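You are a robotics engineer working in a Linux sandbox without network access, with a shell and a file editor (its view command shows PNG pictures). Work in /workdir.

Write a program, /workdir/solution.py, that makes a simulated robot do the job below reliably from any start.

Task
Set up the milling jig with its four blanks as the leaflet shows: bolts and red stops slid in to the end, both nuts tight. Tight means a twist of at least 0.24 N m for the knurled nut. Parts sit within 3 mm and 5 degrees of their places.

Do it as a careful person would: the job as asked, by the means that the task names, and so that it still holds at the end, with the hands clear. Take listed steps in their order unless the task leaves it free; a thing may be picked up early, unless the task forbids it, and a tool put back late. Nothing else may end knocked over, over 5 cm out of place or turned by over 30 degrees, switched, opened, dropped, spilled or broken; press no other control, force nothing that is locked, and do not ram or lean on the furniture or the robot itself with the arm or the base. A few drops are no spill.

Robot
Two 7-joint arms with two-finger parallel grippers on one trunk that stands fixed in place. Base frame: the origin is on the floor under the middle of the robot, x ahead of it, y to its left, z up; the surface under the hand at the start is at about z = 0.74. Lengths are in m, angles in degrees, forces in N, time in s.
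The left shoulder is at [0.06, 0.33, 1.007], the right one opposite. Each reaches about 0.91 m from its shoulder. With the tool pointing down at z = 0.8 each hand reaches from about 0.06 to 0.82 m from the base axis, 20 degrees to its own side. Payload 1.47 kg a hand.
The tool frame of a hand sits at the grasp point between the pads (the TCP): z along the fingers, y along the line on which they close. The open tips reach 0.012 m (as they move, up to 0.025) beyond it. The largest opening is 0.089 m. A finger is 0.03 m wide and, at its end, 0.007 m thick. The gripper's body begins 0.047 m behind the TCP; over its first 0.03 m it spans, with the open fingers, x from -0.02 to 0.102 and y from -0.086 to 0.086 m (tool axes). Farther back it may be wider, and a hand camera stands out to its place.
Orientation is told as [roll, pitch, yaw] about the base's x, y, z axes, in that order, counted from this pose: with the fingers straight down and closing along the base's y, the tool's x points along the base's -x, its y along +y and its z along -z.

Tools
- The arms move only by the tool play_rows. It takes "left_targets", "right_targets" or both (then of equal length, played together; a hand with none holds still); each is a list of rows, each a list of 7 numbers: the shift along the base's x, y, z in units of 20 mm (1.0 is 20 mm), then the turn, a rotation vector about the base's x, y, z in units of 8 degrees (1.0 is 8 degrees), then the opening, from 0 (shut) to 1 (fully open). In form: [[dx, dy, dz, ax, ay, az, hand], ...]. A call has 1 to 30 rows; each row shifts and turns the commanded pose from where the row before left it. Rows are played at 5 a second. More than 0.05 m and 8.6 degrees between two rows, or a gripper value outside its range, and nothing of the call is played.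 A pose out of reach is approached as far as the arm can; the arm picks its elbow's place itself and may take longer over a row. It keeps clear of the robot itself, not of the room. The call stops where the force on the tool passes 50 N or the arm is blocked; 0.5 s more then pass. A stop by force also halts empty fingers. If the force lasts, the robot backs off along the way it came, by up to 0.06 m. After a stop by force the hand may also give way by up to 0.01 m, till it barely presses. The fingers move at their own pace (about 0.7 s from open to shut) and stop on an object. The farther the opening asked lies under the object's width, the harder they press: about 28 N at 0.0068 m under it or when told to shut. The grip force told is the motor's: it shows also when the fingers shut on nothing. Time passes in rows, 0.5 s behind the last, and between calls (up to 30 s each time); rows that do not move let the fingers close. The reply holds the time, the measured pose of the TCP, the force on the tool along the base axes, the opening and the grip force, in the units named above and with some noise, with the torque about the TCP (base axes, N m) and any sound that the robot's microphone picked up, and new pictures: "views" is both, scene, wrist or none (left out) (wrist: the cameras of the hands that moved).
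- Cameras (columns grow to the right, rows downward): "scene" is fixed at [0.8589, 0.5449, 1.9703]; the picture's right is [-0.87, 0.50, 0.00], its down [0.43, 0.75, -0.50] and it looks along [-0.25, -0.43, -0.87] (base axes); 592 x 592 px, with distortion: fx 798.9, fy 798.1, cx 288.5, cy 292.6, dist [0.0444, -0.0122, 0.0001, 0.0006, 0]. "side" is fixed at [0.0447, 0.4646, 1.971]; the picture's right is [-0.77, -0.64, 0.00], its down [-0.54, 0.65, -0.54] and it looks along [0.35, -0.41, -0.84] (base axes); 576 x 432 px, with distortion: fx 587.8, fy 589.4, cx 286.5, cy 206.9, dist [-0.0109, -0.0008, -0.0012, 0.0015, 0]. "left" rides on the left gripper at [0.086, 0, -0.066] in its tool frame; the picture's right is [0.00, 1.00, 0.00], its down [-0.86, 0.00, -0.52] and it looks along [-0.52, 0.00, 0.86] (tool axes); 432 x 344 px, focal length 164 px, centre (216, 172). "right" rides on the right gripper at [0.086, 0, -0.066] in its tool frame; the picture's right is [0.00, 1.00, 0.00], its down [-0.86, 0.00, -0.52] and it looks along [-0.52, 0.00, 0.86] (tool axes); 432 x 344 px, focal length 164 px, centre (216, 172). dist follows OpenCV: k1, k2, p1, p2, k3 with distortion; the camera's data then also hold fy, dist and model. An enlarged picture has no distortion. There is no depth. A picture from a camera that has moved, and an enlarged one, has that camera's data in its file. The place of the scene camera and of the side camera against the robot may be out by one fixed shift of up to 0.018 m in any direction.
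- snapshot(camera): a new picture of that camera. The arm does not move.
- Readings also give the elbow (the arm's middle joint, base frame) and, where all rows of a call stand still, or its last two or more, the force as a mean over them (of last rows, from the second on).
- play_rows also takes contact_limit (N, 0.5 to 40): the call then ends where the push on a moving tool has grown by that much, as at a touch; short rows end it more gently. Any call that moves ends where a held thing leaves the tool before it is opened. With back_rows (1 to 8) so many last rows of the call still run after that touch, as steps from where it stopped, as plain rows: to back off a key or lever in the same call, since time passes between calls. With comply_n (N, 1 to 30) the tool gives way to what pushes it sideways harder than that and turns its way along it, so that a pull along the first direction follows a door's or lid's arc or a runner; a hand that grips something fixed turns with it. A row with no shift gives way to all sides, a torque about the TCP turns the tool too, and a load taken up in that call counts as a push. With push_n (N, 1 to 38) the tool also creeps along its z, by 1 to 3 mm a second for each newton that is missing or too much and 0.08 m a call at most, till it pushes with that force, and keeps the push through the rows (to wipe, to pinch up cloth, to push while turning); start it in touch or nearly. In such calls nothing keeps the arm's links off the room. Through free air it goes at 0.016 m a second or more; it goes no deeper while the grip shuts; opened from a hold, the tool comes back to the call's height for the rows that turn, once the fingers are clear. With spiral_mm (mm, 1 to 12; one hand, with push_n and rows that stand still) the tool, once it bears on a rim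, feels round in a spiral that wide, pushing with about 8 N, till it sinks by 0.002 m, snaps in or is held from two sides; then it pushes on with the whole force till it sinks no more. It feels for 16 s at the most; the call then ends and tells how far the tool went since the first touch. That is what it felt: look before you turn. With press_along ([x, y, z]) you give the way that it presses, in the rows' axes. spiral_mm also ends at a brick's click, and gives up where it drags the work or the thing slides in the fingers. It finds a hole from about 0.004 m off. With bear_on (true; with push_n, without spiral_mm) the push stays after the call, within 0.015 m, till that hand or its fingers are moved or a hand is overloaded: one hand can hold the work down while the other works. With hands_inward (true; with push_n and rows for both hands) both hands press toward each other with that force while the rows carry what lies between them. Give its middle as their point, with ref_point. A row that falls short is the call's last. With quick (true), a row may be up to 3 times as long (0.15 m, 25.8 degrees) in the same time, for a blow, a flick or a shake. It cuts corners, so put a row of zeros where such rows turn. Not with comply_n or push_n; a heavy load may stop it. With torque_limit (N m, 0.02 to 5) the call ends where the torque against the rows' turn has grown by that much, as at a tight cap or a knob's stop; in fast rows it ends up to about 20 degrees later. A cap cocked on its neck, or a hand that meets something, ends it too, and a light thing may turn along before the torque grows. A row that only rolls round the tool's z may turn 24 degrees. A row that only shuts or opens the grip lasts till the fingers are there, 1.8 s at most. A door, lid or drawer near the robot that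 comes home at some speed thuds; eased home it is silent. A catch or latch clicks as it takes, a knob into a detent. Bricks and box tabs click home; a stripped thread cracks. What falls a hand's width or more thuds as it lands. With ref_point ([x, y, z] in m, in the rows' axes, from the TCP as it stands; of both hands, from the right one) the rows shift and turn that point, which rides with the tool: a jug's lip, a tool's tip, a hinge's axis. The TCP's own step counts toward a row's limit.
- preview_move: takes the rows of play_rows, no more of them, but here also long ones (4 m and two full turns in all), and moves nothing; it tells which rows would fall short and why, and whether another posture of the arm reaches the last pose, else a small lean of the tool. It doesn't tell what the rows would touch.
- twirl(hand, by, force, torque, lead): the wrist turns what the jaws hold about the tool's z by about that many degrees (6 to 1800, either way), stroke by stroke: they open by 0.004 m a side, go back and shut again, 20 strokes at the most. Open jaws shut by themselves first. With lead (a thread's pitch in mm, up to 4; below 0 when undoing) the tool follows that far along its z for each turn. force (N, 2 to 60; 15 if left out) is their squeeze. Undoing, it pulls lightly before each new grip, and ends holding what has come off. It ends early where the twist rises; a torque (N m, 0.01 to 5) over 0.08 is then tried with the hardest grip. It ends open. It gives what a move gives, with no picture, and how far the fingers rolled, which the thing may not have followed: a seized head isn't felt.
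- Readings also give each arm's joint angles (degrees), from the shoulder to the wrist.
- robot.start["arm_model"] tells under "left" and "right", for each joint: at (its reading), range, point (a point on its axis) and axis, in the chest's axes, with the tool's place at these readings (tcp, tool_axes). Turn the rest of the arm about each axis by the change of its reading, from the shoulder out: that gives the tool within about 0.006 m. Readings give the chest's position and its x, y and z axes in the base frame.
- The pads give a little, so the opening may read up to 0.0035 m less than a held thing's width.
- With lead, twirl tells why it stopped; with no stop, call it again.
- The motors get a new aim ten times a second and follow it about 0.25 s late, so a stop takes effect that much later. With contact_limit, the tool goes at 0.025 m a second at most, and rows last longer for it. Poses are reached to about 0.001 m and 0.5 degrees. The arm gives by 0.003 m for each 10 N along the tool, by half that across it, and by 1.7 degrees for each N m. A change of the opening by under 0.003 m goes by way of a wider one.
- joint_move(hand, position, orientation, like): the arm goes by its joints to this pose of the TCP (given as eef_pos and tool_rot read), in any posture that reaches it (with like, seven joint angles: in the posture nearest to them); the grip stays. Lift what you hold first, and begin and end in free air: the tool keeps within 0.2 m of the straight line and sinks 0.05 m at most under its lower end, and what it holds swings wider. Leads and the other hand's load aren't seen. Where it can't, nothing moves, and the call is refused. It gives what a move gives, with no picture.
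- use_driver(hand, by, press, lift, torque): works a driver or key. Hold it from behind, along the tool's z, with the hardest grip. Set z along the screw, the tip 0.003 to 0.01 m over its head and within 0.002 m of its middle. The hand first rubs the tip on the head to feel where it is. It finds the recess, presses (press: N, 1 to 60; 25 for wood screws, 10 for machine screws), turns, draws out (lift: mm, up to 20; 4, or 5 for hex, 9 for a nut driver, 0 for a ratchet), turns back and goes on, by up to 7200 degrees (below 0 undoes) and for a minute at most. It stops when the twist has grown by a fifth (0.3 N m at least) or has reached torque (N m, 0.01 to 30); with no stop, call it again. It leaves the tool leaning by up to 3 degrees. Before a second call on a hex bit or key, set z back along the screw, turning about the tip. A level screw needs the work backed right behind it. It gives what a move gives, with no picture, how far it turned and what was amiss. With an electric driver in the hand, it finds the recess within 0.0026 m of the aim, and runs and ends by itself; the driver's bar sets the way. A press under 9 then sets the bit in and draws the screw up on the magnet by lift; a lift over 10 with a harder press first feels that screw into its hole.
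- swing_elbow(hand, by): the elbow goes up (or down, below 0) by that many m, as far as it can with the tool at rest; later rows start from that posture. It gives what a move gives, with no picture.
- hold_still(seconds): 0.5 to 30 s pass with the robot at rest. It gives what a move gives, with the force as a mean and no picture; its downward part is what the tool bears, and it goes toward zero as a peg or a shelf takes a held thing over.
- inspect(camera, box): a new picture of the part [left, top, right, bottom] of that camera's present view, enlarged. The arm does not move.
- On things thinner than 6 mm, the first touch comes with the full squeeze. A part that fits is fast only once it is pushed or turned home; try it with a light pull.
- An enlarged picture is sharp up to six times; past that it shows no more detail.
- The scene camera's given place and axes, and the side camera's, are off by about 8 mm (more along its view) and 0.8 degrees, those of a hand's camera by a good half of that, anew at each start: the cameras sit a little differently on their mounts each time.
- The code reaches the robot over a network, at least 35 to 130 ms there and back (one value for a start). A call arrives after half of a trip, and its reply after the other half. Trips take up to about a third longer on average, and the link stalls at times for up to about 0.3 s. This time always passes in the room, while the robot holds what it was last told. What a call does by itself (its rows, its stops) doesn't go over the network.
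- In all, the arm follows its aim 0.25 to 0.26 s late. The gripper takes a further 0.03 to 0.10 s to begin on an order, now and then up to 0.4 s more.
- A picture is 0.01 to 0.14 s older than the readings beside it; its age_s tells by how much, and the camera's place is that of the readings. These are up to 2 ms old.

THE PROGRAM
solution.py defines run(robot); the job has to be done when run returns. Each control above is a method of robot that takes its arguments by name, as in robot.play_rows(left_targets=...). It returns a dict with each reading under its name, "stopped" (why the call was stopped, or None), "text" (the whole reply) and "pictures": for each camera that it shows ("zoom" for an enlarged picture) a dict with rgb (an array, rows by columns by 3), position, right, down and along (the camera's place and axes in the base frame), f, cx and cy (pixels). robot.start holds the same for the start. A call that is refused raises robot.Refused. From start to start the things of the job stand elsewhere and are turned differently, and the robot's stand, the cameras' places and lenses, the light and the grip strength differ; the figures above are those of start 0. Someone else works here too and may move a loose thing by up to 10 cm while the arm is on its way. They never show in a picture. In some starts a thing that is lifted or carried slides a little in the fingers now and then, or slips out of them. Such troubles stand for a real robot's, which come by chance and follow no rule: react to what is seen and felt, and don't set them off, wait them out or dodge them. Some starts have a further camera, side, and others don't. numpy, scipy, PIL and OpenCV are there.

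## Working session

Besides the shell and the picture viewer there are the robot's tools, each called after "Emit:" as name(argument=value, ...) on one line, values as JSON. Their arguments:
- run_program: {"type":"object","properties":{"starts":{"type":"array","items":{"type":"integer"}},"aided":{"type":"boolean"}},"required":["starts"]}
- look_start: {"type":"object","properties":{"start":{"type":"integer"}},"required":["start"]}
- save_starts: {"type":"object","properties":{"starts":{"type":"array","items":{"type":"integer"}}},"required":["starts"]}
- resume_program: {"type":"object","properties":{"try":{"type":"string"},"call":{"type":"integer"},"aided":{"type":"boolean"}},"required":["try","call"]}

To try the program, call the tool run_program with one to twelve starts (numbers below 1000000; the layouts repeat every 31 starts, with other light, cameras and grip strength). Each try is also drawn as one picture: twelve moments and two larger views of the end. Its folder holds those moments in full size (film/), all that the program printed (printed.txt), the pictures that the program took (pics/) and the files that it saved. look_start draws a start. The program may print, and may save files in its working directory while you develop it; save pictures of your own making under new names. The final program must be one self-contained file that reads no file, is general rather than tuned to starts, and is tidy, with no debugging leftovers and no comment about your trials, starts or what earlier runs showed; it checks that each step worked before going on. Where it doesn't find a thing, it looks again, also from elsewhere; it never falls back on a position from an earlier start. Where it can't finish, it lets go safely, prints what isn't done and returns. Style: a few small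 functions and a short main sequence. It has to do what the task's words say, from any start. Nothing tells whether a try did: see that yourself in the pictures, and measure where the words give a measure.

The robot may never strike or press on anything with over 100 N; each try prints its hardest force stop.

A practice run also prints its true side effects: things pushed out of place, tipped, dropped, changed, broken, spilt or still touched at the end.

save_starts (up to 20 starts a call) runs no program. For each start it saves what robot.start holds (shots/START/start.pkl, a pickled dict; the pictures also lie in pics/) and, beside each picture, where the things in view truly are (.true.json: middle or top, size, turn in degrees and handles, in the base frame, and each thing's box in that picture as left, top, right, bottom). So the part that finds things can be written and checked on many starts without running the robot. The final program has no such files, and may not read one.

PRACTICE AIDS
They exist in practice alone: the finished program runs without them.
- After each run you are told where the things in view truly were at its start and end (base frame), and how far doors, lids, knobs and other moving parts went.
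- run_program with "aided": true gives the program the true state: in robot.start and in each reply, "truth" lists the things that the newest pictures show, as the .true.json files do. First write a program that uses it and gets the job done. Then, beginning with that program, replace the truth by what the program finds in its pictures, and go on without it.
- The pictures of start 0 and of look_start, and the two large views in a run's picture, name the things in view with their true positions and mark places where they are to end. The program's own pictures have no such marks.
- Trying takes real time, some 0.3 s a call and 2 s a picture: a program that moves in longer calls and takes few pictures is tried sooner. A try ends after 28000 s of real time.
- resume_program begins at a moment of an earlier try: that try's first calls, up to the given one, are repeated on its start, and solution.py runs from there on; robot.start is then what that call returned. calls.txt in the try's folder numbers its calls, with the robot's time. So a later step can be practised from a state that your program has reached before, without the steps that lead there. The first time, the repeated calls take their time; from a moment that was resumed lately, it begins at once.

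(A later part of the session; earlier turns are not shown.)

```bash
cd /workdir && wc -l src/*.py && ls dev runs | head -100
```

```text
  288 src/a_shapes.py
  260 src/b_vision.py
  193 src/c_arm.py
  116 src/d_bench.py
  284 src/e_plan.py
  301 src/f_act.py
  140 src/g_main.py
 1582 total
dev:
base.py
brief.py
e5.py
e6.py
ed.py
fit0.py
geo.py
good_013.py
good_020.py
jigfit.py
load.py
logs.py
mainsurvey.py
map_007_start0.pkl
map_007_start3.pkl
mont.py
partfit.py
show.py
src_020
sum.sh
t1.py
t10.py
t11.py
t12.py
t13.py
t14.py
t15.py
t2.py
t3.py
t4.py
t5.py
t6.py
t7.py
t8.py
t9.py
x1.npy

runs:
002_start1
003_start1
004_start1
005_start1
006_start7
007_start0
007_start3
008_start0
009_start0
010_start0
011_start1
012_start1
013_start1
014_start1
015_start1
016_start1
017_start1
018_start2
018_start3
019_start4
019_start5
019_start6
019_start7
020_start0
020_start10
020_start11
020_start12
020_start13
020_start14
020_start15
020_start2
020_start5
020_start7
020_start8
020_start9
021_start5
```

```bash
cd /workdir && cat src/a_shapes.py src/b_vision.py
```

```text
"""Set up the milling jig: bolts, stops, pin, liners, blanks, clamps, washers and nuts.

Everything is found with the two hand cameras, by fitting the edges of known shapes.
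Poses are 4 x 4 matrices, lengths are in m and angles in degrees.
"""
from copy import copy
from dataclasses import dataclass, replace
from functools import cache, cached_property
from itertools import islice, product

import cv2
import numpy as np
from numpy.linalg import inv, norm
from scipy.ndimage import map_coordinates, maximum_filter
from scipy.spatial import KDTree
from scipy.spatial.transform import Rotation

TABLE = 0.74
UP = np.array([0.0, 0.0, 1.0])
DOWN = np.diag([-1.0, 1.0, -1.0, 1.0])


# ---------------------------------------------------------------- poses

def at(x=0.0, y=0.0, z=0.0, yaw=0.0, pitch=0.0, roll=0.0):
    pose = np.eye(4)
    pose[:3, :3] = Rotation.from_euler("xyz", [roll, pitch, yaw], degrees=True).as_matrix()
    pose[:3, 3] = x, y, z
    return pose


def angles(pose):
    """Yaw, pitch and roll."""
    return Rotation.from_matrix(pose[:3, :3]).as_euler("xyz", degrees=True)[::-1]


def apply(pose, points):
    return np.asarray(points) @ pose[:3, :3].T + pose[:3, 3]


def twisted(pose, twist):
    """The pose after a small shift and turn (radians) along the base axes, about its own origin."""
    result = pose.copy()
    result[:3, :3] = Rotation.from_rotvec(twist[3:]).as_matrix() @ pose[:3, :3]
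    result[:3, 3] += twist[:3]
    return result


def twist_between(a, b):
    return np.r_[(b - a)[:3, 3], Rotation.from_matrix(b[:3, :3] @ a[:3, :3].T).as_rotvec()]


def apart(a, b):
    """Distance between two poses, seen from above."""
    return norm(a[:2, 3] - b[:2, 3])


def tilt(pose):
    """Angle between a pose's z and the vertical."""
    return np.degrees(np.arccos(np.clip(pose[2, 2], -1, 1)))


def wrapped(angle):
    return (angle + 180) % 360 - 180


def ramp(value, low, high):
    return np.clip((value - low) / (high - low), 0, 1)


# ---------------------------------------------------------------- shapes

def segment(a, b):
    """Rows of point and direction along a straight edge."""
    a, b = np.array(a, float), np.array(b, float)
    count = int(np.clip(norm(b - a) / 0.0015, 3, 60))
    points = a + np.outer((np.arange(count) + 0.5) / count, b - a)
    return np.hstack([points, np.tile((b - a) / norm(b - a), (count, 1))])


def circle(radius, z, x=0.0, y=0.0):
    """Rows of point and direction along a level circle."""
    turn = np.linspace(0, 2 * np.pi, int(np.clip(radius * 4000, 24, 72)), endpoint=False)
    c, s, zero = np.cos(turn), np.sin(turn), 0 * turn
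    return np.c_[x + radius * c, y + radius * s, z + zero, -s, c, zero]


def spaced(low, high, step):
    return np.linspace(low, high, int(np.ceil((high - low) / step)) + 1)


class Box:
    def __init__(self, x, y, z):
        self.low, self.high = np.array([x, y, z], float).T

    @cached_property
    def wire(self):
        corners = list(product(*zip(self.low, self.high)))
        return np.vstack([segment(corners[i], corners[i | bit])
                          for i in range(8) for bit in (1, 2, 4) if not i & bit])

    def edges(self, eye):
        return self.wire

    def crossing(self, points, rays, inset):
        ends = np.stack([(self.low + inset - points) / rays, (self.high - inset - points) / rays])
        return ends.min(0).max(1), ends.max(0).min(1)

    def skin(self, step):
        grid = np.array(list(product(*(spaced(a, b, step) for a, b in zip(self.low, self.high)))))
        return grid[((grid == self.low) | (grid == self.high)).any(1)]


class Cylinder:
    def __init__(self, radius, z):
        self.radius, self.z = radius, np.array(z, float)
        self.rims = [circle(radius, height) for height in z]

    def edges(self, eye):
        half = np.arccos(min(1.0, self.radius / (norm(eye[:2]) + 1e-9)))
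        turns = np.arctan2(eye[1], eye[0]) + np.array([-half, half])
        sides = self.radius * np.c_[np.cos(turns), np.sin(turns)]
        return np.vstack(self.rims + [segment([*xy, self.z[0]], [*xy, self.z[1]]) for xy in sides])

    def crossing(self, points, rays, inset):
        a, b = (rays[:, :2] ** 2).sum(1), (points[:, :2] * rays[:, :2]).sum(1)
        c = (points[:, :2] ** 2).sum(1) - (self.radius - inset) ** 2
        root = np.sqrt(np.maximum(b * b - a * c, 0))
        ends = ((self.z + [inset, -inset])[:, None] - points[:, 2]) / rays[:, 2]
        return np.maximum((-b - root) / a, ends.min(0)), np.minimum((root - b) / a, ends.max(0))

    def skin(self, step):
        rings = [(self.radius, z) for z in spaced(*self.z, step)]
        rings += product(spaced(0, self.radius, step)[:-1], self.z)
        return np.array([(r * np.cos(t), r * np.sin(t), z) for r, z in rings
                         for t in spaced(0, 2 * np.pi, step / max(r, 1e-6))])


def hidden(solids, points, eye, inset):
    """Which points the solids hide from the eye."""
    result = np.zeros(len(points), bool)
    for solid in solids:
        enter, leave = solid.crossing(points, eye - points + 1e-9, inset)
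        result |= np.minimum(leave, 1) > np.maximum(enter, 0) + 1e-9
    return result


@dataclass(eq=False)
class Shape:
    name: str
    colour: str
    solids: list
    marks: list = ()        # further edges: bores and chamfers
    period: int = 0         # it looks the same after this turn about z; 0 if it is round
    count: int = 0
    level: float = 0.0      # the height at which its colour shows best from above
    grip: tuple = ()        # x and z of the fingertips when it is held
    widths: tuple = ()      # its width there: along y, then along x
    tilts: tuple = ()       # pitch and roll of each way in which it can lie
    spacing: float = 0.006  # of the points that stand for its skin

    def edges(self, eye):
        """The edges that can be seen from a point of the shape's own frame."""
        edges = np.vstack([solid.edges(eye) for solid in self.solids] + list(self.marks))
        return edges[~hidden(self.solids, edges[:, :3], eye, 0.0002)]

    @cached_property
    def skin(self):
        return np.vstack([solid.skin(self.spacing) for solid in self.solids])

    @cached_property
    def height(self):
        return max((solid.skin(1)[:, 2].max() for solid in self.solids), default=0)

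    def resting(self, pose):
        """The shape turned like this pose, on the table, with its middle over the origin."""
        turned = at(*-pose[:3, 3]) @ pose
        x, y, _ = apply(turned, UP * self.height / 2)
        return at(-x, -y, TABLE + max(0, -apply(turned, self.skin)[:, 2].min())) @ turned

    @cached_property
    def rests(self):
        """It upright, and then in each way in which it can lie."""
        return [Thing(self, self.resting(at(pitch=pitch, roll=roll))) for pitch, roll in ((0, 0), *self.tilts)]


@dataclass(eq=False)
class Thing:
    shape: Shape
    pose: np.ndarray

    @property
    def skin(self):
        return apply(self.pose, self.shape.skin)

    @property
    def middle(self):
        return apply(self.pose, UP * self.shape.height / 2)

    @property
    def toppled(self):
        return tilt(self.pose) > 20

    def turns(self, step):
        """The turns about the vertical that make it look different."""
        lying = 20 < tilt(self.pose) < 170
        return range(0, 360 if lying else self.shape.period or 1, step)

    def hides(self, points, eye, margin):
        back = inv(self.pose)
        return hidden(self.shape.solids, apply(back, points), apply(back, eye), -margin)

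    def covers(self, other):
        return self.hides([other.middle - UP], other.middle + UP, 0.005)[0]


def both(half):
    return -half, half


BOLT = Shape("bolt", "metal",
             [Box(both(0.0137), both(0.0097), (0.0003, 0.0092)), Cylinder(0.0055, (0.009, 0.0215)),
              Cylinder(0.005, (0.0215, 0.062)), Cylinder(0.0047, (0.062, 0.099))], [circle(0.004, 0.1)],
             period=180, count=2, level=0.009, grip=(0, 0.034), widths=(0.01,), tilts=((95.7, 0), (0, 93.2)))
STOP = Shape("stop", "red",
             [Box(both(0.0222), both(0.0097), (0.0003, 0.008)),
              Box((-0.0065, 0.0222), both(0.0054), (0.008, 0.0197)),
              Box((-0.0222, -0.0065), both(0.0054), (0.008, 0.0397))],
             period=360, count=2, level=0.02, grip=(-0.0143, 0.024), widths=(0.0114, 0.016),
             tilts=((0, 97.7), (0, -97.7), (90, 0), (-90, 0), (145.2, 0)))
PIN = Shape("pin", "yellow", [Cylinder(0.0079, (0.0008, 0.049))], [circle(0.0068, 0.05)],
            count=1, level=0.04, grip=(0, 0.027), widths=(0.016,), tilts=((90, 0),))
LINER = Shape("liner", "bronze", [Cylinder(0.0219, (0.0008, 0.033))],
              [circle(0.0208, 0.034), circle(0.0185, 0.034), circle(0.01735, 0.0328)],
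              count=4, level=0.03, grip=(0, 0.0225), widths=(0.044,), tilts=((90, 0),))
BLANK = Shape("blank", "metal", [Cylinder(0.0169, (0.0008, 0.05)), Cylinder(0.0289, (0.0505, 0.061))],
              [circle(0.028, 0.062), circle(0.0109, 0.062), circle(0.01, 0.061)],
              count=4, level=0.06, grip=(0, 0.044), widths=(0.058,), tilts=((76.4, 0), (180, 0)))
CLAMP = Shape("clamp", "blue", [Box(both(0.0358), both(0.0128), (0.0002, 0.0139))], [circle(0.0058, 0.014)],
              period=180, count=2, level=0.012, grip=(0, 0.003), widths=(0.026, 0.072), tilts=((0, 90),))
WASHER = Shape("washer", "metal", [Cylinder(0.0124, (0.0004, 0.0075))], [circle(0.0119, 0.008), circle(0.0058, 0.008)],
               count=2, level=0.008, grip=(0, 0.001), widths=(0.025,), tilts=((90, 0),))
NUT = Shape("nut", "metal", [Cylinder(0.009, (0.0005, 0.0095)), Cylinder(0.0182, (0.0095, 0.0193))],
            [circle(0.0173, 0.02), circle(0.0061, 0.02), circle(0.0055, 0)],
            count=2, level=0.018, grip=(0, 0.007), widths=(0.036,), tilts=((44.4, 0), (90, 0), (180, 0)))
BOLT_END = Shape("bolt", "metal", [Cylinder(0.0047, (-0.016, -0.001))], [circle(0.004, 0)])
PARTS = BOLT, STOP, PIN, LINER, BLANK, CLAMP, WASHER, NUT

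# The jig's frame: on the table under the middle of the row of bores, x along the slots.
APRON, PLATE, MOUTH = 0.02, 0.04, -0.06
BORES, SLOTS, PIN_HOLE = (-0.135, -0.045, 0.045, 0.135), (0.09, -0.09), -0.04


def plate_edges():
    corners = [(MOUTH, -0.185)]
    for y in sorted(SLOTS):
        corners += [(MOUTH, y - 0.00635), (0.0142, y - 0.00635), (0.0142, y + 0.00635), (MOUTH, y + 0.00635)]
    corners += [(MOUTH, 0.185), (0.045, 0.185), (0.045, -0.185), corners[0]]
    return ([segment((*a, PLATE), (*b, PLATE)) for a, b in zip(corners, corners[1:])]
            + [circle(0.02224, PLATE, 0, y) for y in BORES] + [circle(0.0081, PLATE, PIN_HOLE)])


JIG = Shape("jig", "metal", [Box((-0.1, 0.045), both(0.186), (0, APRON)),
                             Box((MOUTH, 0.045), both(0.185), (APRON, PLATE))], level=0.035)
JIG_TOP = Shape("jig", "metal", [], plate_edges(), period=360)
LEAFLET = Shape("leaflet", "metal", [Box((0, 0.003), both(0.215), (0, 0.302))], period=360, spacing=0.014)
BIN = Shape("bin", "yellow", [Box(both(0.117), both(0.071), (0, 0.127))], period=180, level=0.06, spacing=0.012)


def tip_depth(opening):
    """How far the fingertips reach beyond the TCP; they swing on links."""
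    return 0.0252 - 0.0547 + np.sqrt(0.0547 ** 2 - (opening / 2 - 0.009) ** 2)


def finger(opening):
    """Boxes around the finger on the tool's +y side."""
    y, tip = opening / 2, tip_depth(opening)
    return [Box(both(0.015), (y, y + 0.007), (tip - 0.018, tip)),
            Box(both(0.015), (y, y + 0.012), (tip - 0.04, tip - 0.018)),
            Box(both(0.016), (y, y + 0.02), (tip - 0.056, tip - 0.04)),
            Box(both(0.012), (y, max(0.056, y + 0.042)), (-0.08, tip - 0.056))]


LENS = at(0.0865, 0, -0.0668, yaw=90) @ at(roll=-31.13)     # a hand's camera in its tool frame
PALM = Box(both(0.021), (0, 0.05), (-0.08, -0.047))
HAND = [PALM, Box(both(0.034), (0, 0.056), (-0.14, -0.077)), Box(both(0.06), (0, 0.06), (-0.32, -0.14)),
        Box((-0.06, 0), (0, 0.025), (-0.14, -0.08)),
        Box((0.066, 0.106), (0, 0.022), (-0.1, -0.046)), Box((0, 0.09), (0, 0.015), (-0.15, -0.07))]


# ---------------------------------------------------------------- pictures

SLIDE = np.eye(6)[[0, 1]]
SLIDE_AND_TURN = np.eye(6)[[0, 1, 5]]
SHIFT_AND_TURN = np.eye(6)[[0, 1, 2, 5]]


class View:
    """A picture of a hand camera, with the hand's state at that moment."""

    def __init__(self, arm, picture, wide):
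        self.arm, self.rgb, self.f = arm, picture["rgb"], picture["f"]
        self.centre = np.array([picture["cx"], picture["cy"]]) - 0.5
        self.told = np.eye(4)
        axes = np.c_[picture["right"], picture["down"], picture["along"]]
        self.told[:3] = np.c_[Rotation.from_matrix(axes).as_matrix(), picture["position"]]
        self.bias = (self.told @ inv(LENS))[:3, 3] - arm.read("eef_pos")
        self.fingers = finger(arm.opening) + [PALM]
        smooth = cv2.GaussianBlur(self.rgb.astype(np.float32), (0, 0), 0.7)
        if wide:
            arm.wood = wood_colour(smooth, arm.wood)
        self.image = smooth / arm.wood
        self.fields = {}

    @property
    def pose(self):
        return self.arm.frame @ self.told @ self.arm.mount

    def project(self, points):
        """Pixels of points, and how they move (column, row) for each m along the base axes."""
        pose = self.pose
        local = (points - pose[:3, 3]) @ pose[:3, :3]
        depth = np.maximum(local[:, 2:], 1e-3)
        flat = local[:, :2] / depth
        slope = (pose[:3, :2].T - flat[:, :, None] * pose[:3, 2]) * (self.f / depth)[:, :, None]
        return flat * self.f + self.centre, slope

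    def behind_fingers(self, points):
        to_tool = LENS @ inv(self.arm.frame @ self.told)
        local, eye = apply(to_tool, points), apply(to_tool, self.pose[:3, 3])
        local[:, 1] = abs(local[:, 1])
        return hidden(self.fingers, local, eye * [1, 0, 1], -0.0008)

    def edges(self, shape, pose, others=()):
        """A shape's edges in view: points, pixels, normals, and the pixels' slopes."""
        eye = self.pose[:3, 3]
        edges = shape.edges(apply(inv(pose), eye))
        points = apply(pose, edges[:, :3])
        pixels, slope = self.project(points)
        along = np.einsum("nij,nj->ni", slope, edges[:, 3:] @ pose[:3, :3].T)
        normals = along[:, ::-1] * [1, -1] / (norm(along, axis=1)[:, None] + 1e-9)
        seen = ((pixels > 3) & (pixels < np.array(self.rgb.shape[1::-1]) - 4)).all(1)
        seen &= norm(along, axis=1) > 0.25 * norm(slope[:, 0], axis=1)
        seen &= ~self.behind_fingers(points)
        for other in others:
            if apart(other.pose, pose) < 0.3:
                seen &= ~other.hides(points, eye, 0.001)
        return points[seen], pixels[seen], normals[seen], slope[seen]

    def shows(self, thing, others):
        """Whether enough of a thing would be seen, and from near enough, to judge it."""
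        eye = self.pose[:3, 3]
        if apart(self.pose, thing.pose) > 1.3 * (eye[2] - TABLE):
            return False
        whole = thing.shape.edges(apply(inv(thing.pose), eye))
        return len(self.edges(thing.shape, thing.pose, others)[0]) > 0.5 * len(whole)

    @cached_property
    def shade(self):
        return np.log(self.image + 0.3)

    def field(self, blur):
        """Edge strength (0 to 1) and doubled edge angle at each pixel, as one complex number."""
        blur = round(max(blur, 0.5) * 2) / 2
        if blur not in self.fields:
            gx, gy = (cv2.Sobel(self.shade, -1, *order, scale=1 / 8) for order in ((1, 0), (0, 1)))
            strength = (gx * gx + gy * gy).sum(2) + 0.03 ** 2
            pair = np.dstack([(gx * gx - gy * gy).sum(2), 2 * (gx * gy).sum(2)]) / strength[..., None]
            pair = cv2.GaussianBlur(pair, (0, 0), blur)
            self.fields[blur] = pair[..., 0] + 1j * pair[..., 1]
        return self.fields[blur]

    def nearest_edges(self, pixels, normals, reach):
        """How far along each normal the picture has an edge, and whether it has one."""
        steps = np.arange(-reach - 1, reach + 1.1, 0.5)
        spots = pixels[:, None, None] + normals[:, None, None] * steps[:, None, None]
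        spots = spots + (normals[:, ::-1] * [1, -1])[:, None, None] * np.array([-1, 0, 1])[:, None]
        where = spots[..., 1], spots[..., 0]
        profile = np.dstack([map_coordinates(self.shade[..., c], where, order=1, mode="nearest").mean(2)
                             for c in range(3)])
        strength, steps = norm(profile[:, 2:] - profile[:, :-2], axis=2), steps[1:-1]
        a, b, c = strength[:, :-2], strength[:, 1:-1], strength[:, 2:]
        merit = np.where((b >= a) & (b >= c) & (b > 0.02), b ** 0.5 * np.exp(-(steps[1:-1] / reach) ** 2), 0)
        best = np.arange(len(pixels)), merit.argmax(1)
        fine = 0.25 * (a - c)[best] / np.minimum((a - 2 * b + c)[best], -1e-9)
        return steps[1:-1][best[1]] + np.clip(fine, -0.25, 0.25), merit[best] > 0

    @cached_property
    def colours(self):
        """For each colour, how much each pixel has it (0 to 1), times and beside the pixel's weight."""
        r, g, b = self.shade.transpose(2, 0, 1)
        warm, green, light = r - b, g - (r + b) / 2, self.image.mean(2)
        blue, red = ramp(-warm, 0.5, 0.65), ramp(-green, 0.1, 0.2) * ramp(warm, -0.3, -0.1)
        shares = {"blue": blue, "red": red, "yellow": ramp(green, 0.06, 0.14),
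                  "bronze": ramp(warm, 0.06, 0.2) * (1 - red),
                  "metal": np.maximum(ramp(-warm, 0.12, 0.26), ramp(-light, -0.45, -0.3)) * (1 - blue) * (1 - red)}
        rows, columns = np.mgrid[:light.shape[0]:4, :light.shape[1]:4]
        rays = np.c_[(np.c_[columns.ravel(), rows.ravel()] - self.centre) / self.f, np.ones(rows.size)]
        steep = ramp(-rays @ self.pose[2, :3] / norm(rays, axis=1), 0.4, 1) ** 3
        weight = (steep * ~self.behind_fingers(apply(self.pose, rays))).reshape(rows.shape)
        weight = cv2.resize(cv2.erode(weight, np.ones((3, 3))), light.shape[::-1])
        return {name: np.dstack([share * weight, weight]).astype(np.float32) for name, share in shares.items()}


def wood_colour(image, before):
    """The table's colour in a picture, or the earlier one where too little of the table shows."""
    pixels = image[:200:3, ::3].reshape(-1, 3)
    r, g, b = (pixels / (pixels.sum(1, keepdims=True) + 1)).T
    wood = (abs(r - b - 0.17) < 0.09) & (abs(g - (r + b) / 2) < 0.03) & (pixels.sum(1) > 90)
    return np.median(pixels[wood], axis=0) if wood.mean() > 0.1 else before


def robust_solve(slopes, misses, scale, damping):
    """Least squares in which misses well beyond the scale count less and less."""
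    step = np.zeros(slopes.shape[1])
    for _ in range(8):
        weighted = slopes.T / (1 + ((misses - slopes @ step) / scale) ** 2)
        step = np.linalg.solve(weighted @ slopes + np.diag(damping), weighted @ misses)
    return step


def edge_misses(view, shape, pose, reach, others=()):
    """Points of a shape's edges, how their pixels move across the edge, and the pixels they miss it by."""
    points, pixels, normals, slope = view.edges(shape, pose, others)
    misses, found = view.nearest_edges(pixels, normals, reach)
    return points[found], np.einsum("ni,nij->nj", normals, slope)[found], misses[found]


def twist_slopes(points, gradients, centre):
    return np.hstack([gradients, np.cross(points - centre, gradients)])


def refine(views, shape, pose, freedom, others=(), reaches=(5, 3, 2, 2)):
    """Move a pose within the given twists till the shape's edges lie on those of the pictures."""
    for reach in reaches:
        points, gradients, misses = (np.concatenate(column) for column in
                                     zip(*(edge_misses(view, shape, pose, reach, others) for view in views)))
        slopes = twist_slopes(points, gradients, pose[:3, 3]) @ freedom.T
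        damping = 100 + 1e5 * (freedom[:, :3] ** 2).sum(1)
        pose = twisted(pose, robust_solve(slopes, misses, reach / 4, damping) @ freedom)
    return pose


def agreement(views, shape, pose, shifts, blur, others=()):
    """For each shift of the pose: how well the pictures' edges agree with the shape's (0 to 1)."""
    total, count = np.zeros(len(shifts)), 0
    for view in views:
        points, pixels, normals, slope = view.edges(shape, pose, others)
        if len(points) == 0:
            continue
        field = view.field(blur * view.f / norm(pose[:3, 3] - view.told[:3, 3]))
        columns, rows = np.rint(pixels[:, :, None] + slope @ shifts.T).astype(int).transpose(1, 0, 2)
        values = field[rows.clip(0, field.shape[0] - 1), columns.clip(0, field.shape[1] - 1)]
        total += (((normals[:, 0] - 1j * normals[:, 1]) ** 2) @ values).real
        count += len(points)
    return total / (count + 20)


def quality(views, shape, pose, others=()):
    return agreement(views, shape, pose, np.zeros((1, 3)), 0, others)[0]


def search(views, shape, poses, axes, span, step, others=()):
    """The best few of these poses, each shifted by up to the span along the two axes."""
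    grid = np.array(list(product(spaced(-span, span, step), repeat=2))) @ axes
    scores = np.array([agreement(views, shape, pose, grid, step / 2, others) for pose in poses])
    return [at(*grid[scores[i].argmax()]) @ poses[i] for i in np.argsort(-scores.max(1))[:3]]


def locate(views, shape, guess, span, turns=(0,), others=(), step=0.001):
    """The pose of a thing that rests near the guess, and the quality of that fit."""
    middle = Thing(shape, guess).middle
    poses = [at(*middle, turn) @ at(*-middle) @ guess for turn in turns]
    freedom = SLIDE_AND_TURN if shape.period or tilt(guess) > 20 else SLIDE
    fits = [refine(views, shape, pose, freedom, others)
            for pose in search(views, shape, poses, SLIDE[:, :3], span, step, others)]
    return max(((pose, quality(views, shape, pose, others)) for pose in fits), key=lambda fit: fit[1])


def spot_jig(view, guess, turns):
    """The jig's pose as one picture shows it, and the quality of that fit."""
    pose = locate([view], JIG_TOP, guess, 0.03, turns, step=0.004)[0]
    pose = refine([view], JIG_TOP, pose, SHIFT_AND_TURN, reaches=(8, 5, 3, 2))
    return pose, quality([view], JIG_TOP, pose)


def calibrate(arm, views, jig):
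    """Find how the camera sits on its mount, and how the arm's own frame lies to the jig."""
    def correct(sightings, scale):
        slopes = []
        for view, points, gradients, _ in sightings:
            mount = twist_slopes(points, gradients, view.pose[:3, 3]) @ np.kron(np.eye(2), view.pose[:3, :3])
            slopes.append(-np.c_[mount, twist_slopes(points, gradients, jig[:3, 3])])
        misses = np.concatenate([sighting[3] for sighting in sightings])
        step = robust_solve(np.vstack(slopes), misses, scale, ([1e5] * 3 + [1e4] * 3) * 2)
        arm.mount = arm.mount @ twisted(np.eye(4), step[:6])
        arm.frame = twisted(jig, step[6:]) @ inv(jig) @ arm.frame

    rough = []
    for view in views:
        pose, score = spot_jig(view, jig, (0,))
        points, pixels, normals, slope = view.edges(JIG_TOP, jig)
        misses = ((view.project(apply(pose @ inv(jig), points))[0] - pixels) * normals).sum(1)
        log2("   spot", (pose - jig)[:3, 3] * 1000, score)  # DBG
        if score > 0.5:
            rough.append((view, points, np.einsum("ni,nij->nj", normals, slope), misses))
    if rough:
        correct(rough, 5)
        for reach in (8, 6, 4, 3, 2, 2):
            correct([(view, *edge_misses(view, JIG_TOP, jig, reach)) for view in views], reach / 4)


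# ---------------------------------------------------------------- the table seen from above

CELL, CORNER, CELLS = 0.002, np.array([0.15, -0.8]), (480, 800)


def layer(views, colour, z):
    """How much of a colour the pictures show at each cell of the level plane at this height."""
    total = 0
    for view in views:
        camera = view.pose
        plane = np.c_[[0, CELL, 0], [CELL, 0, 0], np.r_[CORNER, z] - camera[:3, 3]]
        lens = np.array([[view.f, 0, view.centre[0]], [0, view.f, view.centre[1]], [0, 0, 1]])
        total = total + cv2.warpPerspective(view.colours[colour], lens @ camera[:3, :3].T @ plane, CELLS[::-1],
                                            flags=cv2.INTER_LINEAR | cv2.WARP_INVERSE_MAP)
    return total[..., 0] / (total[..., 1] + 0.01)


def stencil(points, rim):
    """A filter that answers 1 where a colour fills the outline of these points and no more."""
    half = int(abs(points[:, :2]).max() / CELL) + rim + 2
    inside = np.zeros((2 * half + 1,) * 2, np.uint8)
    inside[tuple(np.rint(points[:, :2] / CELL).astype(int).T + half)] = 1
    inside = cv2.morphologyEx(inside, cv2.MORPH_CLOSE, np.ones((5, 5), np.uint8))
    disc = cv2.getStructuringElement(cv2.MORPH_ELLIPSE, (2 * rim + 1,) * 2)
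    around = cv2.dilate(inside, disc) - inside
    return (inside / inside.sum() - around / around.sum()).astype(np.float32)


def blobs(shares, points, turns, rim, count):
    """The places (x, y, turn, score) where the outline of these points best fits a layer."""
    scores = np.array([cv2.filter2D(shares, -1, stencil(apply(at(yaw=turn), points), rim)) for turn in turns])
    best = scores.max(0)
    peaks = np.argwhere((best == maximum_filter(best, 11)) & (best > 0.1))
    peaks = peaks[np.argsort(-best[tuple(peaks.T)])[:count]]
    return [(*(CORNER + CELL * peak), turns[scores[:, peak[0], peak[1]].argmax()], best[tuple(peak)])
            for peak in peaks]
```

```bash
cd /workdir && cat src/c_arm.py src/d_bench.py
```

```text
# ---------------------------------------------------------------- arms

FULL_OPENING = 0.089
ROW_UNITS = np.array([0.02] * 3 + [np.radians(8)] * 3)


class Trouble(Exception):
    """A step went wrong; it may be tried again."""


def tool_at(x, y, z, yaw, lean=0.0):
    return at(x, y, z, yaw, lean) @ DOWN


def raised(pose, by):
    return at(z=by) @ pose


def aimed(point, yaw, lean, distance):
    """The tool pose from which the camera looks straight at a point."""
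    pose = tool_at(0, 0, 0, yaw, lean)
    return at(*point - apply(pose @ LENS, [0, 0, distance])) @ pose


def eased(count):
    """Shares of a way after each of so many rows, gentle at both ends."""
    speed = np.minimum(1, np.minimum(np.arange(count) + 0.7, np.arange(count)[::-1] + 0.6) / 1.7)
    return np.cumsum(speed) / speed.sum()


class Arm:
    def __init__(self, robot, name):
        self.robot, self.name, self.side = robot, name, 1 if name == "left" else -1
        self.reply = robot.start
        self.asked = self.opening
        self.mount, self.frame = np.eye(4), np.eye(4)       # corrections, found by calibrate
        self.bias = np.zeros(3)                             # of the camera's readings against the tool's
        self.wood = np.array([140, 115, 85], np.float32)    # the table's colour in its camera
        self.load, self.width = None, 0.0                   # the thing held, posed in the tool frame
        self.scatter, self.readings = np.zeros(6), 1        # from the pose read to the pose commanded
        self.home = tool_at(0.36, 0.56 * self.side, 1.02, 90 * self.side)

    def read(self, key):
        return np.array(self.reply[f"{self.name}_{key}"])

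    @property
    def pose(self):
        return self.frame @ at(*self.read("eef_pos") + self.bias, *self.read("tool_rot")[::-1]) @ DOWN

    @property
    def aim(self):
        """The commanded pose; the tool comes to rest a little off it, differently each time."""
        return twisted(self.pose, self.scatter)

    @property
    def opening(self):
        return float(self.read("opening"))

    @property
    def shoulder(self):
        return apply(self.frame, [0.06, 0.33 * self.side, 1.007])

    def bearing(self, pose):
        x, y = pose[:2, 3] - self.shoulder[:2]
        return np.degrees(np.arctan2(y, x))

    def winding(self, pose):
        """The hand's turn against the arm; the wrist's stops are near 0 and 360."""
        return (np.degrees(np.arctan2(-pose[0, 1], pose[1, 1])) - self.bearing(pose)) % 360

    def slack(self, pose):
        """How much farther the arm could stretch at this pose; below 0 if it doesn't get there."""
        wound, lean = abs(self.winding(pose) - 180), tilt(pose @ DOWN)
        if wound > (172 if lean < 8 else 135) or (lean > 45 and wound < 70):     # there the wrist would hang low
            return -1.0
        axis = pose[:3, 2]
        hub = pose[:3, 3] - 0.247 * axis - self.shoulder
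        along = hub @ axis
        stretch = np.hypot(along, norm(hub - along * axis) - 0.076)
        return min(0.645 - stretch, stretch - 0.17)

    def way(self, start, end, wound):
        """The poses after each row of a straight move that keeps the wrist, wound so far, within its stops."""
        first, last = (np.r_[pose[:3, 3], angles(pose @ DOWN)] for pose in (start, end))
        change = last - first
        change[3:] = wrapped(change[3:])
        if abs(change[3]) > 12 or apart(start, end) > 0.08:
            change[3] = self.winding(end) - wound + self.bearing(end) - self.bearing(start)
        count = 1
        while np.diff(eased(count), prepend=0).max() * max(norm(change[:3]) / 0.045, norm(change[3:]) / 8.3) > 1:
            count += 1
        return [at(*first + share * change) @ DOWN for share in eased(count)]

    def row(self, twist=(0,) * 6):
        step = (twist / ROW_UNITS).reshape(2, 3) @ self.frame[:3, :3]
        return step.ravel().tolist() + [min(1.0, self.asked / FULL_OPENING)]

    def rows(self, *poses):
        rows, last, wound = [], self.aim, 180 + self.side * self.read("joint angles")[6]
        for goal in poses:
            for pose in self.way(last, goal, wound + wrapped(self.winding(last) - wound)):
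                rows.append(self.row(twist_between(last, pose)))
                last, wound = pose, wound + wrapped(self.winding(pose) - wound)
        return rows

    def call(self, control, **options):
        """Use a control of the robot; the answer is why it was stopped, or None."""
        try:
            self.reply = getattr(self.robot, control)(**options)
        except self.robot.Refused as refusal:
            raise Trouble(f"the {self.name} arm refused: {refusal}") from None
        log_call(self, control, options)  # DBG
        self.scatter, self.readings = np.zeros(6), 1
        return self.reply["stopped"]

    def follow(self, aim, readings, rows, stopped):
        """Keep track of the commanded pose through these rows, as a running mean over the readings."""
        twists = (np.array(rows)[:, :6].reshape(-1, 2, 3) @ self.frame[:3, :3].T).reshape(-1, 6) * ROW_UNITS
        for twist in twists:
            aim = twisted(aim, twist)
        scatter, moved = twist_between(self.pose, aim) * [1, 1, 0, 1, 1, 1], twists.any()
        if stopped:
            scatter -= twists[-1] * (scatter @ twists[-1]) / (twists[-1] @ twists[-1] + 1e-12)
        log2("        scatter", (scatter * [1e3, 1e3, 1e3, 57, 57, 57]).round(1), readings)  # DBG
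        if norm(scatter[:3]) < 0.004 and norm(scatter[3:]) < 0.025:
            self.scatter, self.readings = scatter * (1 - moved / (readings + 1)), min(7, readings + moved)

    def play(self, rows, **options):
        for first in range(0, len(rows), 30):
            aim, readings, batch = self.aim, self.readings, rows[first:first + 30]
            stopped = self.call("play_rows", **{f"{self.name}_targets": batch}, **options)
            if "push_n" not in options:
                self.follow(aim, readings, batch, stopped)
            if self.load and self.opening < self.width - 0.006:
                name, self.load = self.load.shape.name, None
                raise Trouble(f"a {name} slipped out of the {self.name} hand")
            if stopped:
                return stopped

    def move(self, *poses):
        """Move through free air."""
        stopped = self.play(self.rows(*poses) + [self.row()])
        if stopped:
            raise Trouble(f"the {self.name} arm was stopped: {stopped}")

    def feel(self, shift, force):
        """Move slowly, and more so at both ends; the answer is whether the tool touched something."""
        count = int(norm(shift) / 0.0015) + 1
        marks = [mark for mark in range(count + 1) if mark <= 9 or mark >= count - 7 or mark % 20 == 0]
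        rows = [self.row(np.r_[shift * step / count, 0, 0, 0]) for step in np.diff(marks)]
        return self.play(rows, contact_limit=force) is not None

    def way_to(self, pose):
        return (pose - self.aim)[:3, 3]

    def reach(self, pose):
        for _ in range(3):
            if norm(self.way_to(pose)) < 0.004 and norm(pose - self.pose) < 0.03:
                return
            self.move(pose)
        raise Trouble(f"the {self.name} arm doesn't get to its place")

    def grip(self, opening):
        self.asked = opening
        self.play([self.row()])

    def regrip(self, shift):
        """Let the load stand by itself for a moment, grip it again and shift it."""
        self.asked = self.width + 0.005
        loose, self.asked = [self.row()] * 3, 0
        self.play(loose + [self.row(), self.row(np.r_[shift, 0, 0, 0])])

    def straighten_elbow(self):
        """Bring the elbow back over the line from shoulder to hand, with the hand where it is."""
        joints, pose = self.read("joint angles"), self.pose
        like = [-self.side * self.bearing(pose), joints[1] * np.cos(np.radians(joints[2])), 0, joints[3], 0,
                joints[5], self.side * (self.winding(pose) - 180)]
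        self.call("joint_move", hand=self.name, position=self.read("eef_pos").tolist(),
                  orientation=self.read("tool_rot").tolist(), like=[float(angle) for angle in like])

    def look(self):
        return View(self, self.robot.snapshot(camera=self.name)["pictures"][self.name], wide=True)

    def look_at(self, point, radius):
        """An enlarged picture of a ball around this point."""
        x, y, depth = apply(inv(self.pose @ LENS), point)
        size = np.array([216, 172])
        half = size * np.clip(163.5 * radius * norm([x, y, depth]) / depth ** 2 / 172, 1 / 6, 1)
        middle = np.clip(size + 163.5 * np.array([x, y]) / depth, half, 2 * size - half)
        box = [int(round(value)) for value in (*middle - half, *middle + half)]
        return View(self, self.robot.inspect(camera=self.name, box=box)["pictures"]["zoom"], wide=False)


# ---------------------------------------------------------------- what stands where

def find_jig(views):
    """The jig's pose, roughly, or None."""
    fits = [(None, 0.5)]
    for x, y, turn, _ in blobs(layer(views, JIG.colour, TABLE + JIG.level), JIG.skin, range(-20, 21, 5), 8, 3):
        guess = at(x, y, TABLE, turn)
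        for view in sorted(views, key=lambda view: apart(view.pose, guess))[:2]:
            fits.append(spot_jig(view, guess, (-3, 0, 3)))
    log("jig", [(fit[0][:3, 3], fit[1]) for fit in fits[1:]])  # DBG
    pose = max(fits, key=lambda fit: fit[1])[0]
    return None if pose is None else raised(pose, TABLE - pose[2, 3])


def find_furniture(views, jig):
    """The leaflet behind the jig, and the bin."""
    leaflet, score = locate(views, LEAFLET, jig @ at(0.2, pitch=30), 0.12, range(-24, 25, 2), step=0.006)
    log("leaflet", leaflet[:2, 3], angles(leaflet), score)  # DBG
    furniture = [Thing(LEAFLET, leaflet)]
    for x, y, turn, _ in blobs(layer(views, BIN.colour, TABLE + BIN.level), BIN.skin, [0], 8, 1):
        pose, score = locate(views, BIN, at(x, y, TABLE, turn), 0.08, range(-12, 13, 3), step=0.005)
        log("bin", x, y, pose[:2, 3], angles(pose)[0], score)  # DBG
        furniture.append(Thing(BIN, pose))
    return furniture


def sightings(views, rest, known):
    """Places where a part seems to rest in this way, each with the weight of its evidence."""
    shape = rest.shape
    shares = layer(views, shape.colour, rest.middle[2] if rest.toppled else TABLE + shape.level)
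    for x, y, turn, _ in blobs(shares, rest.skin, rest.turns(15)[:12], 3, shape.count + 6):
        thing = Thing(shape, at(x, y, 0, turn) @ rest.pose)
        if any(other.covers(thing) for other in known):
            continue
        near = sorted((view for view in views if view.shows(thing, known)),
                      key=lambda view: apart(view.pose, thing.pose))[:3]
        if near:
            turns = [a + b for a in rest.turns(180) for b in rest.turns(14)[:3] - np.mean(rest.turns(14)[:3])]
            thing.pose, score = locate(near, shape, thing.pose, 0.008, turns, known, step=0.002)
            log2("   seen", shape.name, thing.middle[:2], round(tilt(thing.pose)), angles(thing.pose)[0], score)  # DBG
            if score > 0.3:
                yield (score - 0.25) * len(shape.edges(UP)), thing


def recognise(arm, thing, known):
    """Look closely at a part just sighted and find how it rests, with the quality of that fit."""
    view, fits = arm.look_at(thing.middle, max(0.055, 0.8 * thing.shape.height)), []
    ray = view.pose[:3, 3] - thing.middle
    for rest in thing.shape.rests:
        x, y, _ = thing.middle + ray * (rest.middle - thing.middle)[2] / ray[2]
        fits.append(locate([view], thing.shape, at(x, y) @ rest.pose, 0.014, rest.turns(12), known, step=0.002))
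    pose, score = max(fits, key=lambda fit: fit[1])
    log("   recognise", thing.shape.name, Thing(thing.shape, pose).middle, round(tilt(pose)), angles(pose)[0], [fit[1] for fit in fits])  # DBG
    dump("recognise_" + thing.shape.name, view, (thing.shape, pose, known))  # DBG
    return score, Thing(thing.shape, pose)


class Bench:
    """The arms, and all that is known of the table."""

    def __init__(self, robot):
        self.arms = [Arm(robot, "left"), Arm(robot, "right")]
        self.arm = self.arms[1]     # the one at work; the other waits at home
        self.jig, self.furniture, self.loose, self.mounted = None, [], [], []

    def imagined(self, loose, more=()):
        """The table with only these loose parts, and with more seats filled."""
        bench = copy(self)
        bench.loose, bench.mounted = list(loose), self.mounted + list(more)
        return bench

    def things(self, *but):
        return [thing for thing in [Thing(JIG, self.jig)] + self.furniture + self.loose + self.mounted
                if thing not in but]

    def missing(self, shape):
        return shape.count - sum(part.shape is shape for part in self.loose + self.mounted + [self.arm.load] if part)

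    def has_gone(self, part, view):
        others = self.things(part)
        return (view.shows(part, others)
                and locate([view], part.shape, part.pose, 0.004, others=others, step=0.002)[1] < 0.3)

    def note(self, seen, gone=()):
        """Take sightings into the list of loose parts, the best first: as parts gone elsewhere, or as new ones."""
        gone = list(gone)
        for _, thing in sorted(seen, key=lambda sighting: -sighting[0]):
            if any(other.covers(thing) or thing.covers(other) for other in self.things(*gone)):
                continue
            was = [part for part in gone if part.shape is thing.shape]
            if was:
                part = min(was, key=lambda part: apart(part.pose, thing.pose))
                log("   moved", part.shape.name, part.pose[:2, 3], thing.pose[:2, 3], round(tilt(thing.pose)))  # DBG
                part.pose = thing.pose
                gone.remove(part)
            elif self.missing(thing.shape):
                log("   found", thing.shape.name, thing.pose[:2, 3], round(tilt(thing.pose)))  # DBG
                self.loose.append(thing)

    def scan(self):
        """Look from where the arm is for parts that are missing, or no longer where they were."""
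        view = self.arm.look()
        gone = [part for part in self.loose if self.has_gone(part, view)]
        log2("   gone", [(part.shape.name, part.pose[:2, 3]) for part in gone])  # DBG
        known, seen = self.things(*gone), []
        for shape in PARTS:
            wanted = self.missing(shape) + sum(part.shape is shape for part in gone)
            hints = [hint for rest in shape.rests if wanted for hint in sightings([view], rest, known)]
            tried = []
            for _, thing in sorted(hints, key=lambda hint: -hint[0]):
                if len(tried) <= wanted and all(norm(thing.middle - other.middle) > 0.03 for _, other in tried):
                    tried.append(recognise(self.arm, thing, known))
            seen += [sighting for sighting in tried if sighting[0] > 0.45]
        self.note(seen, gone)
```

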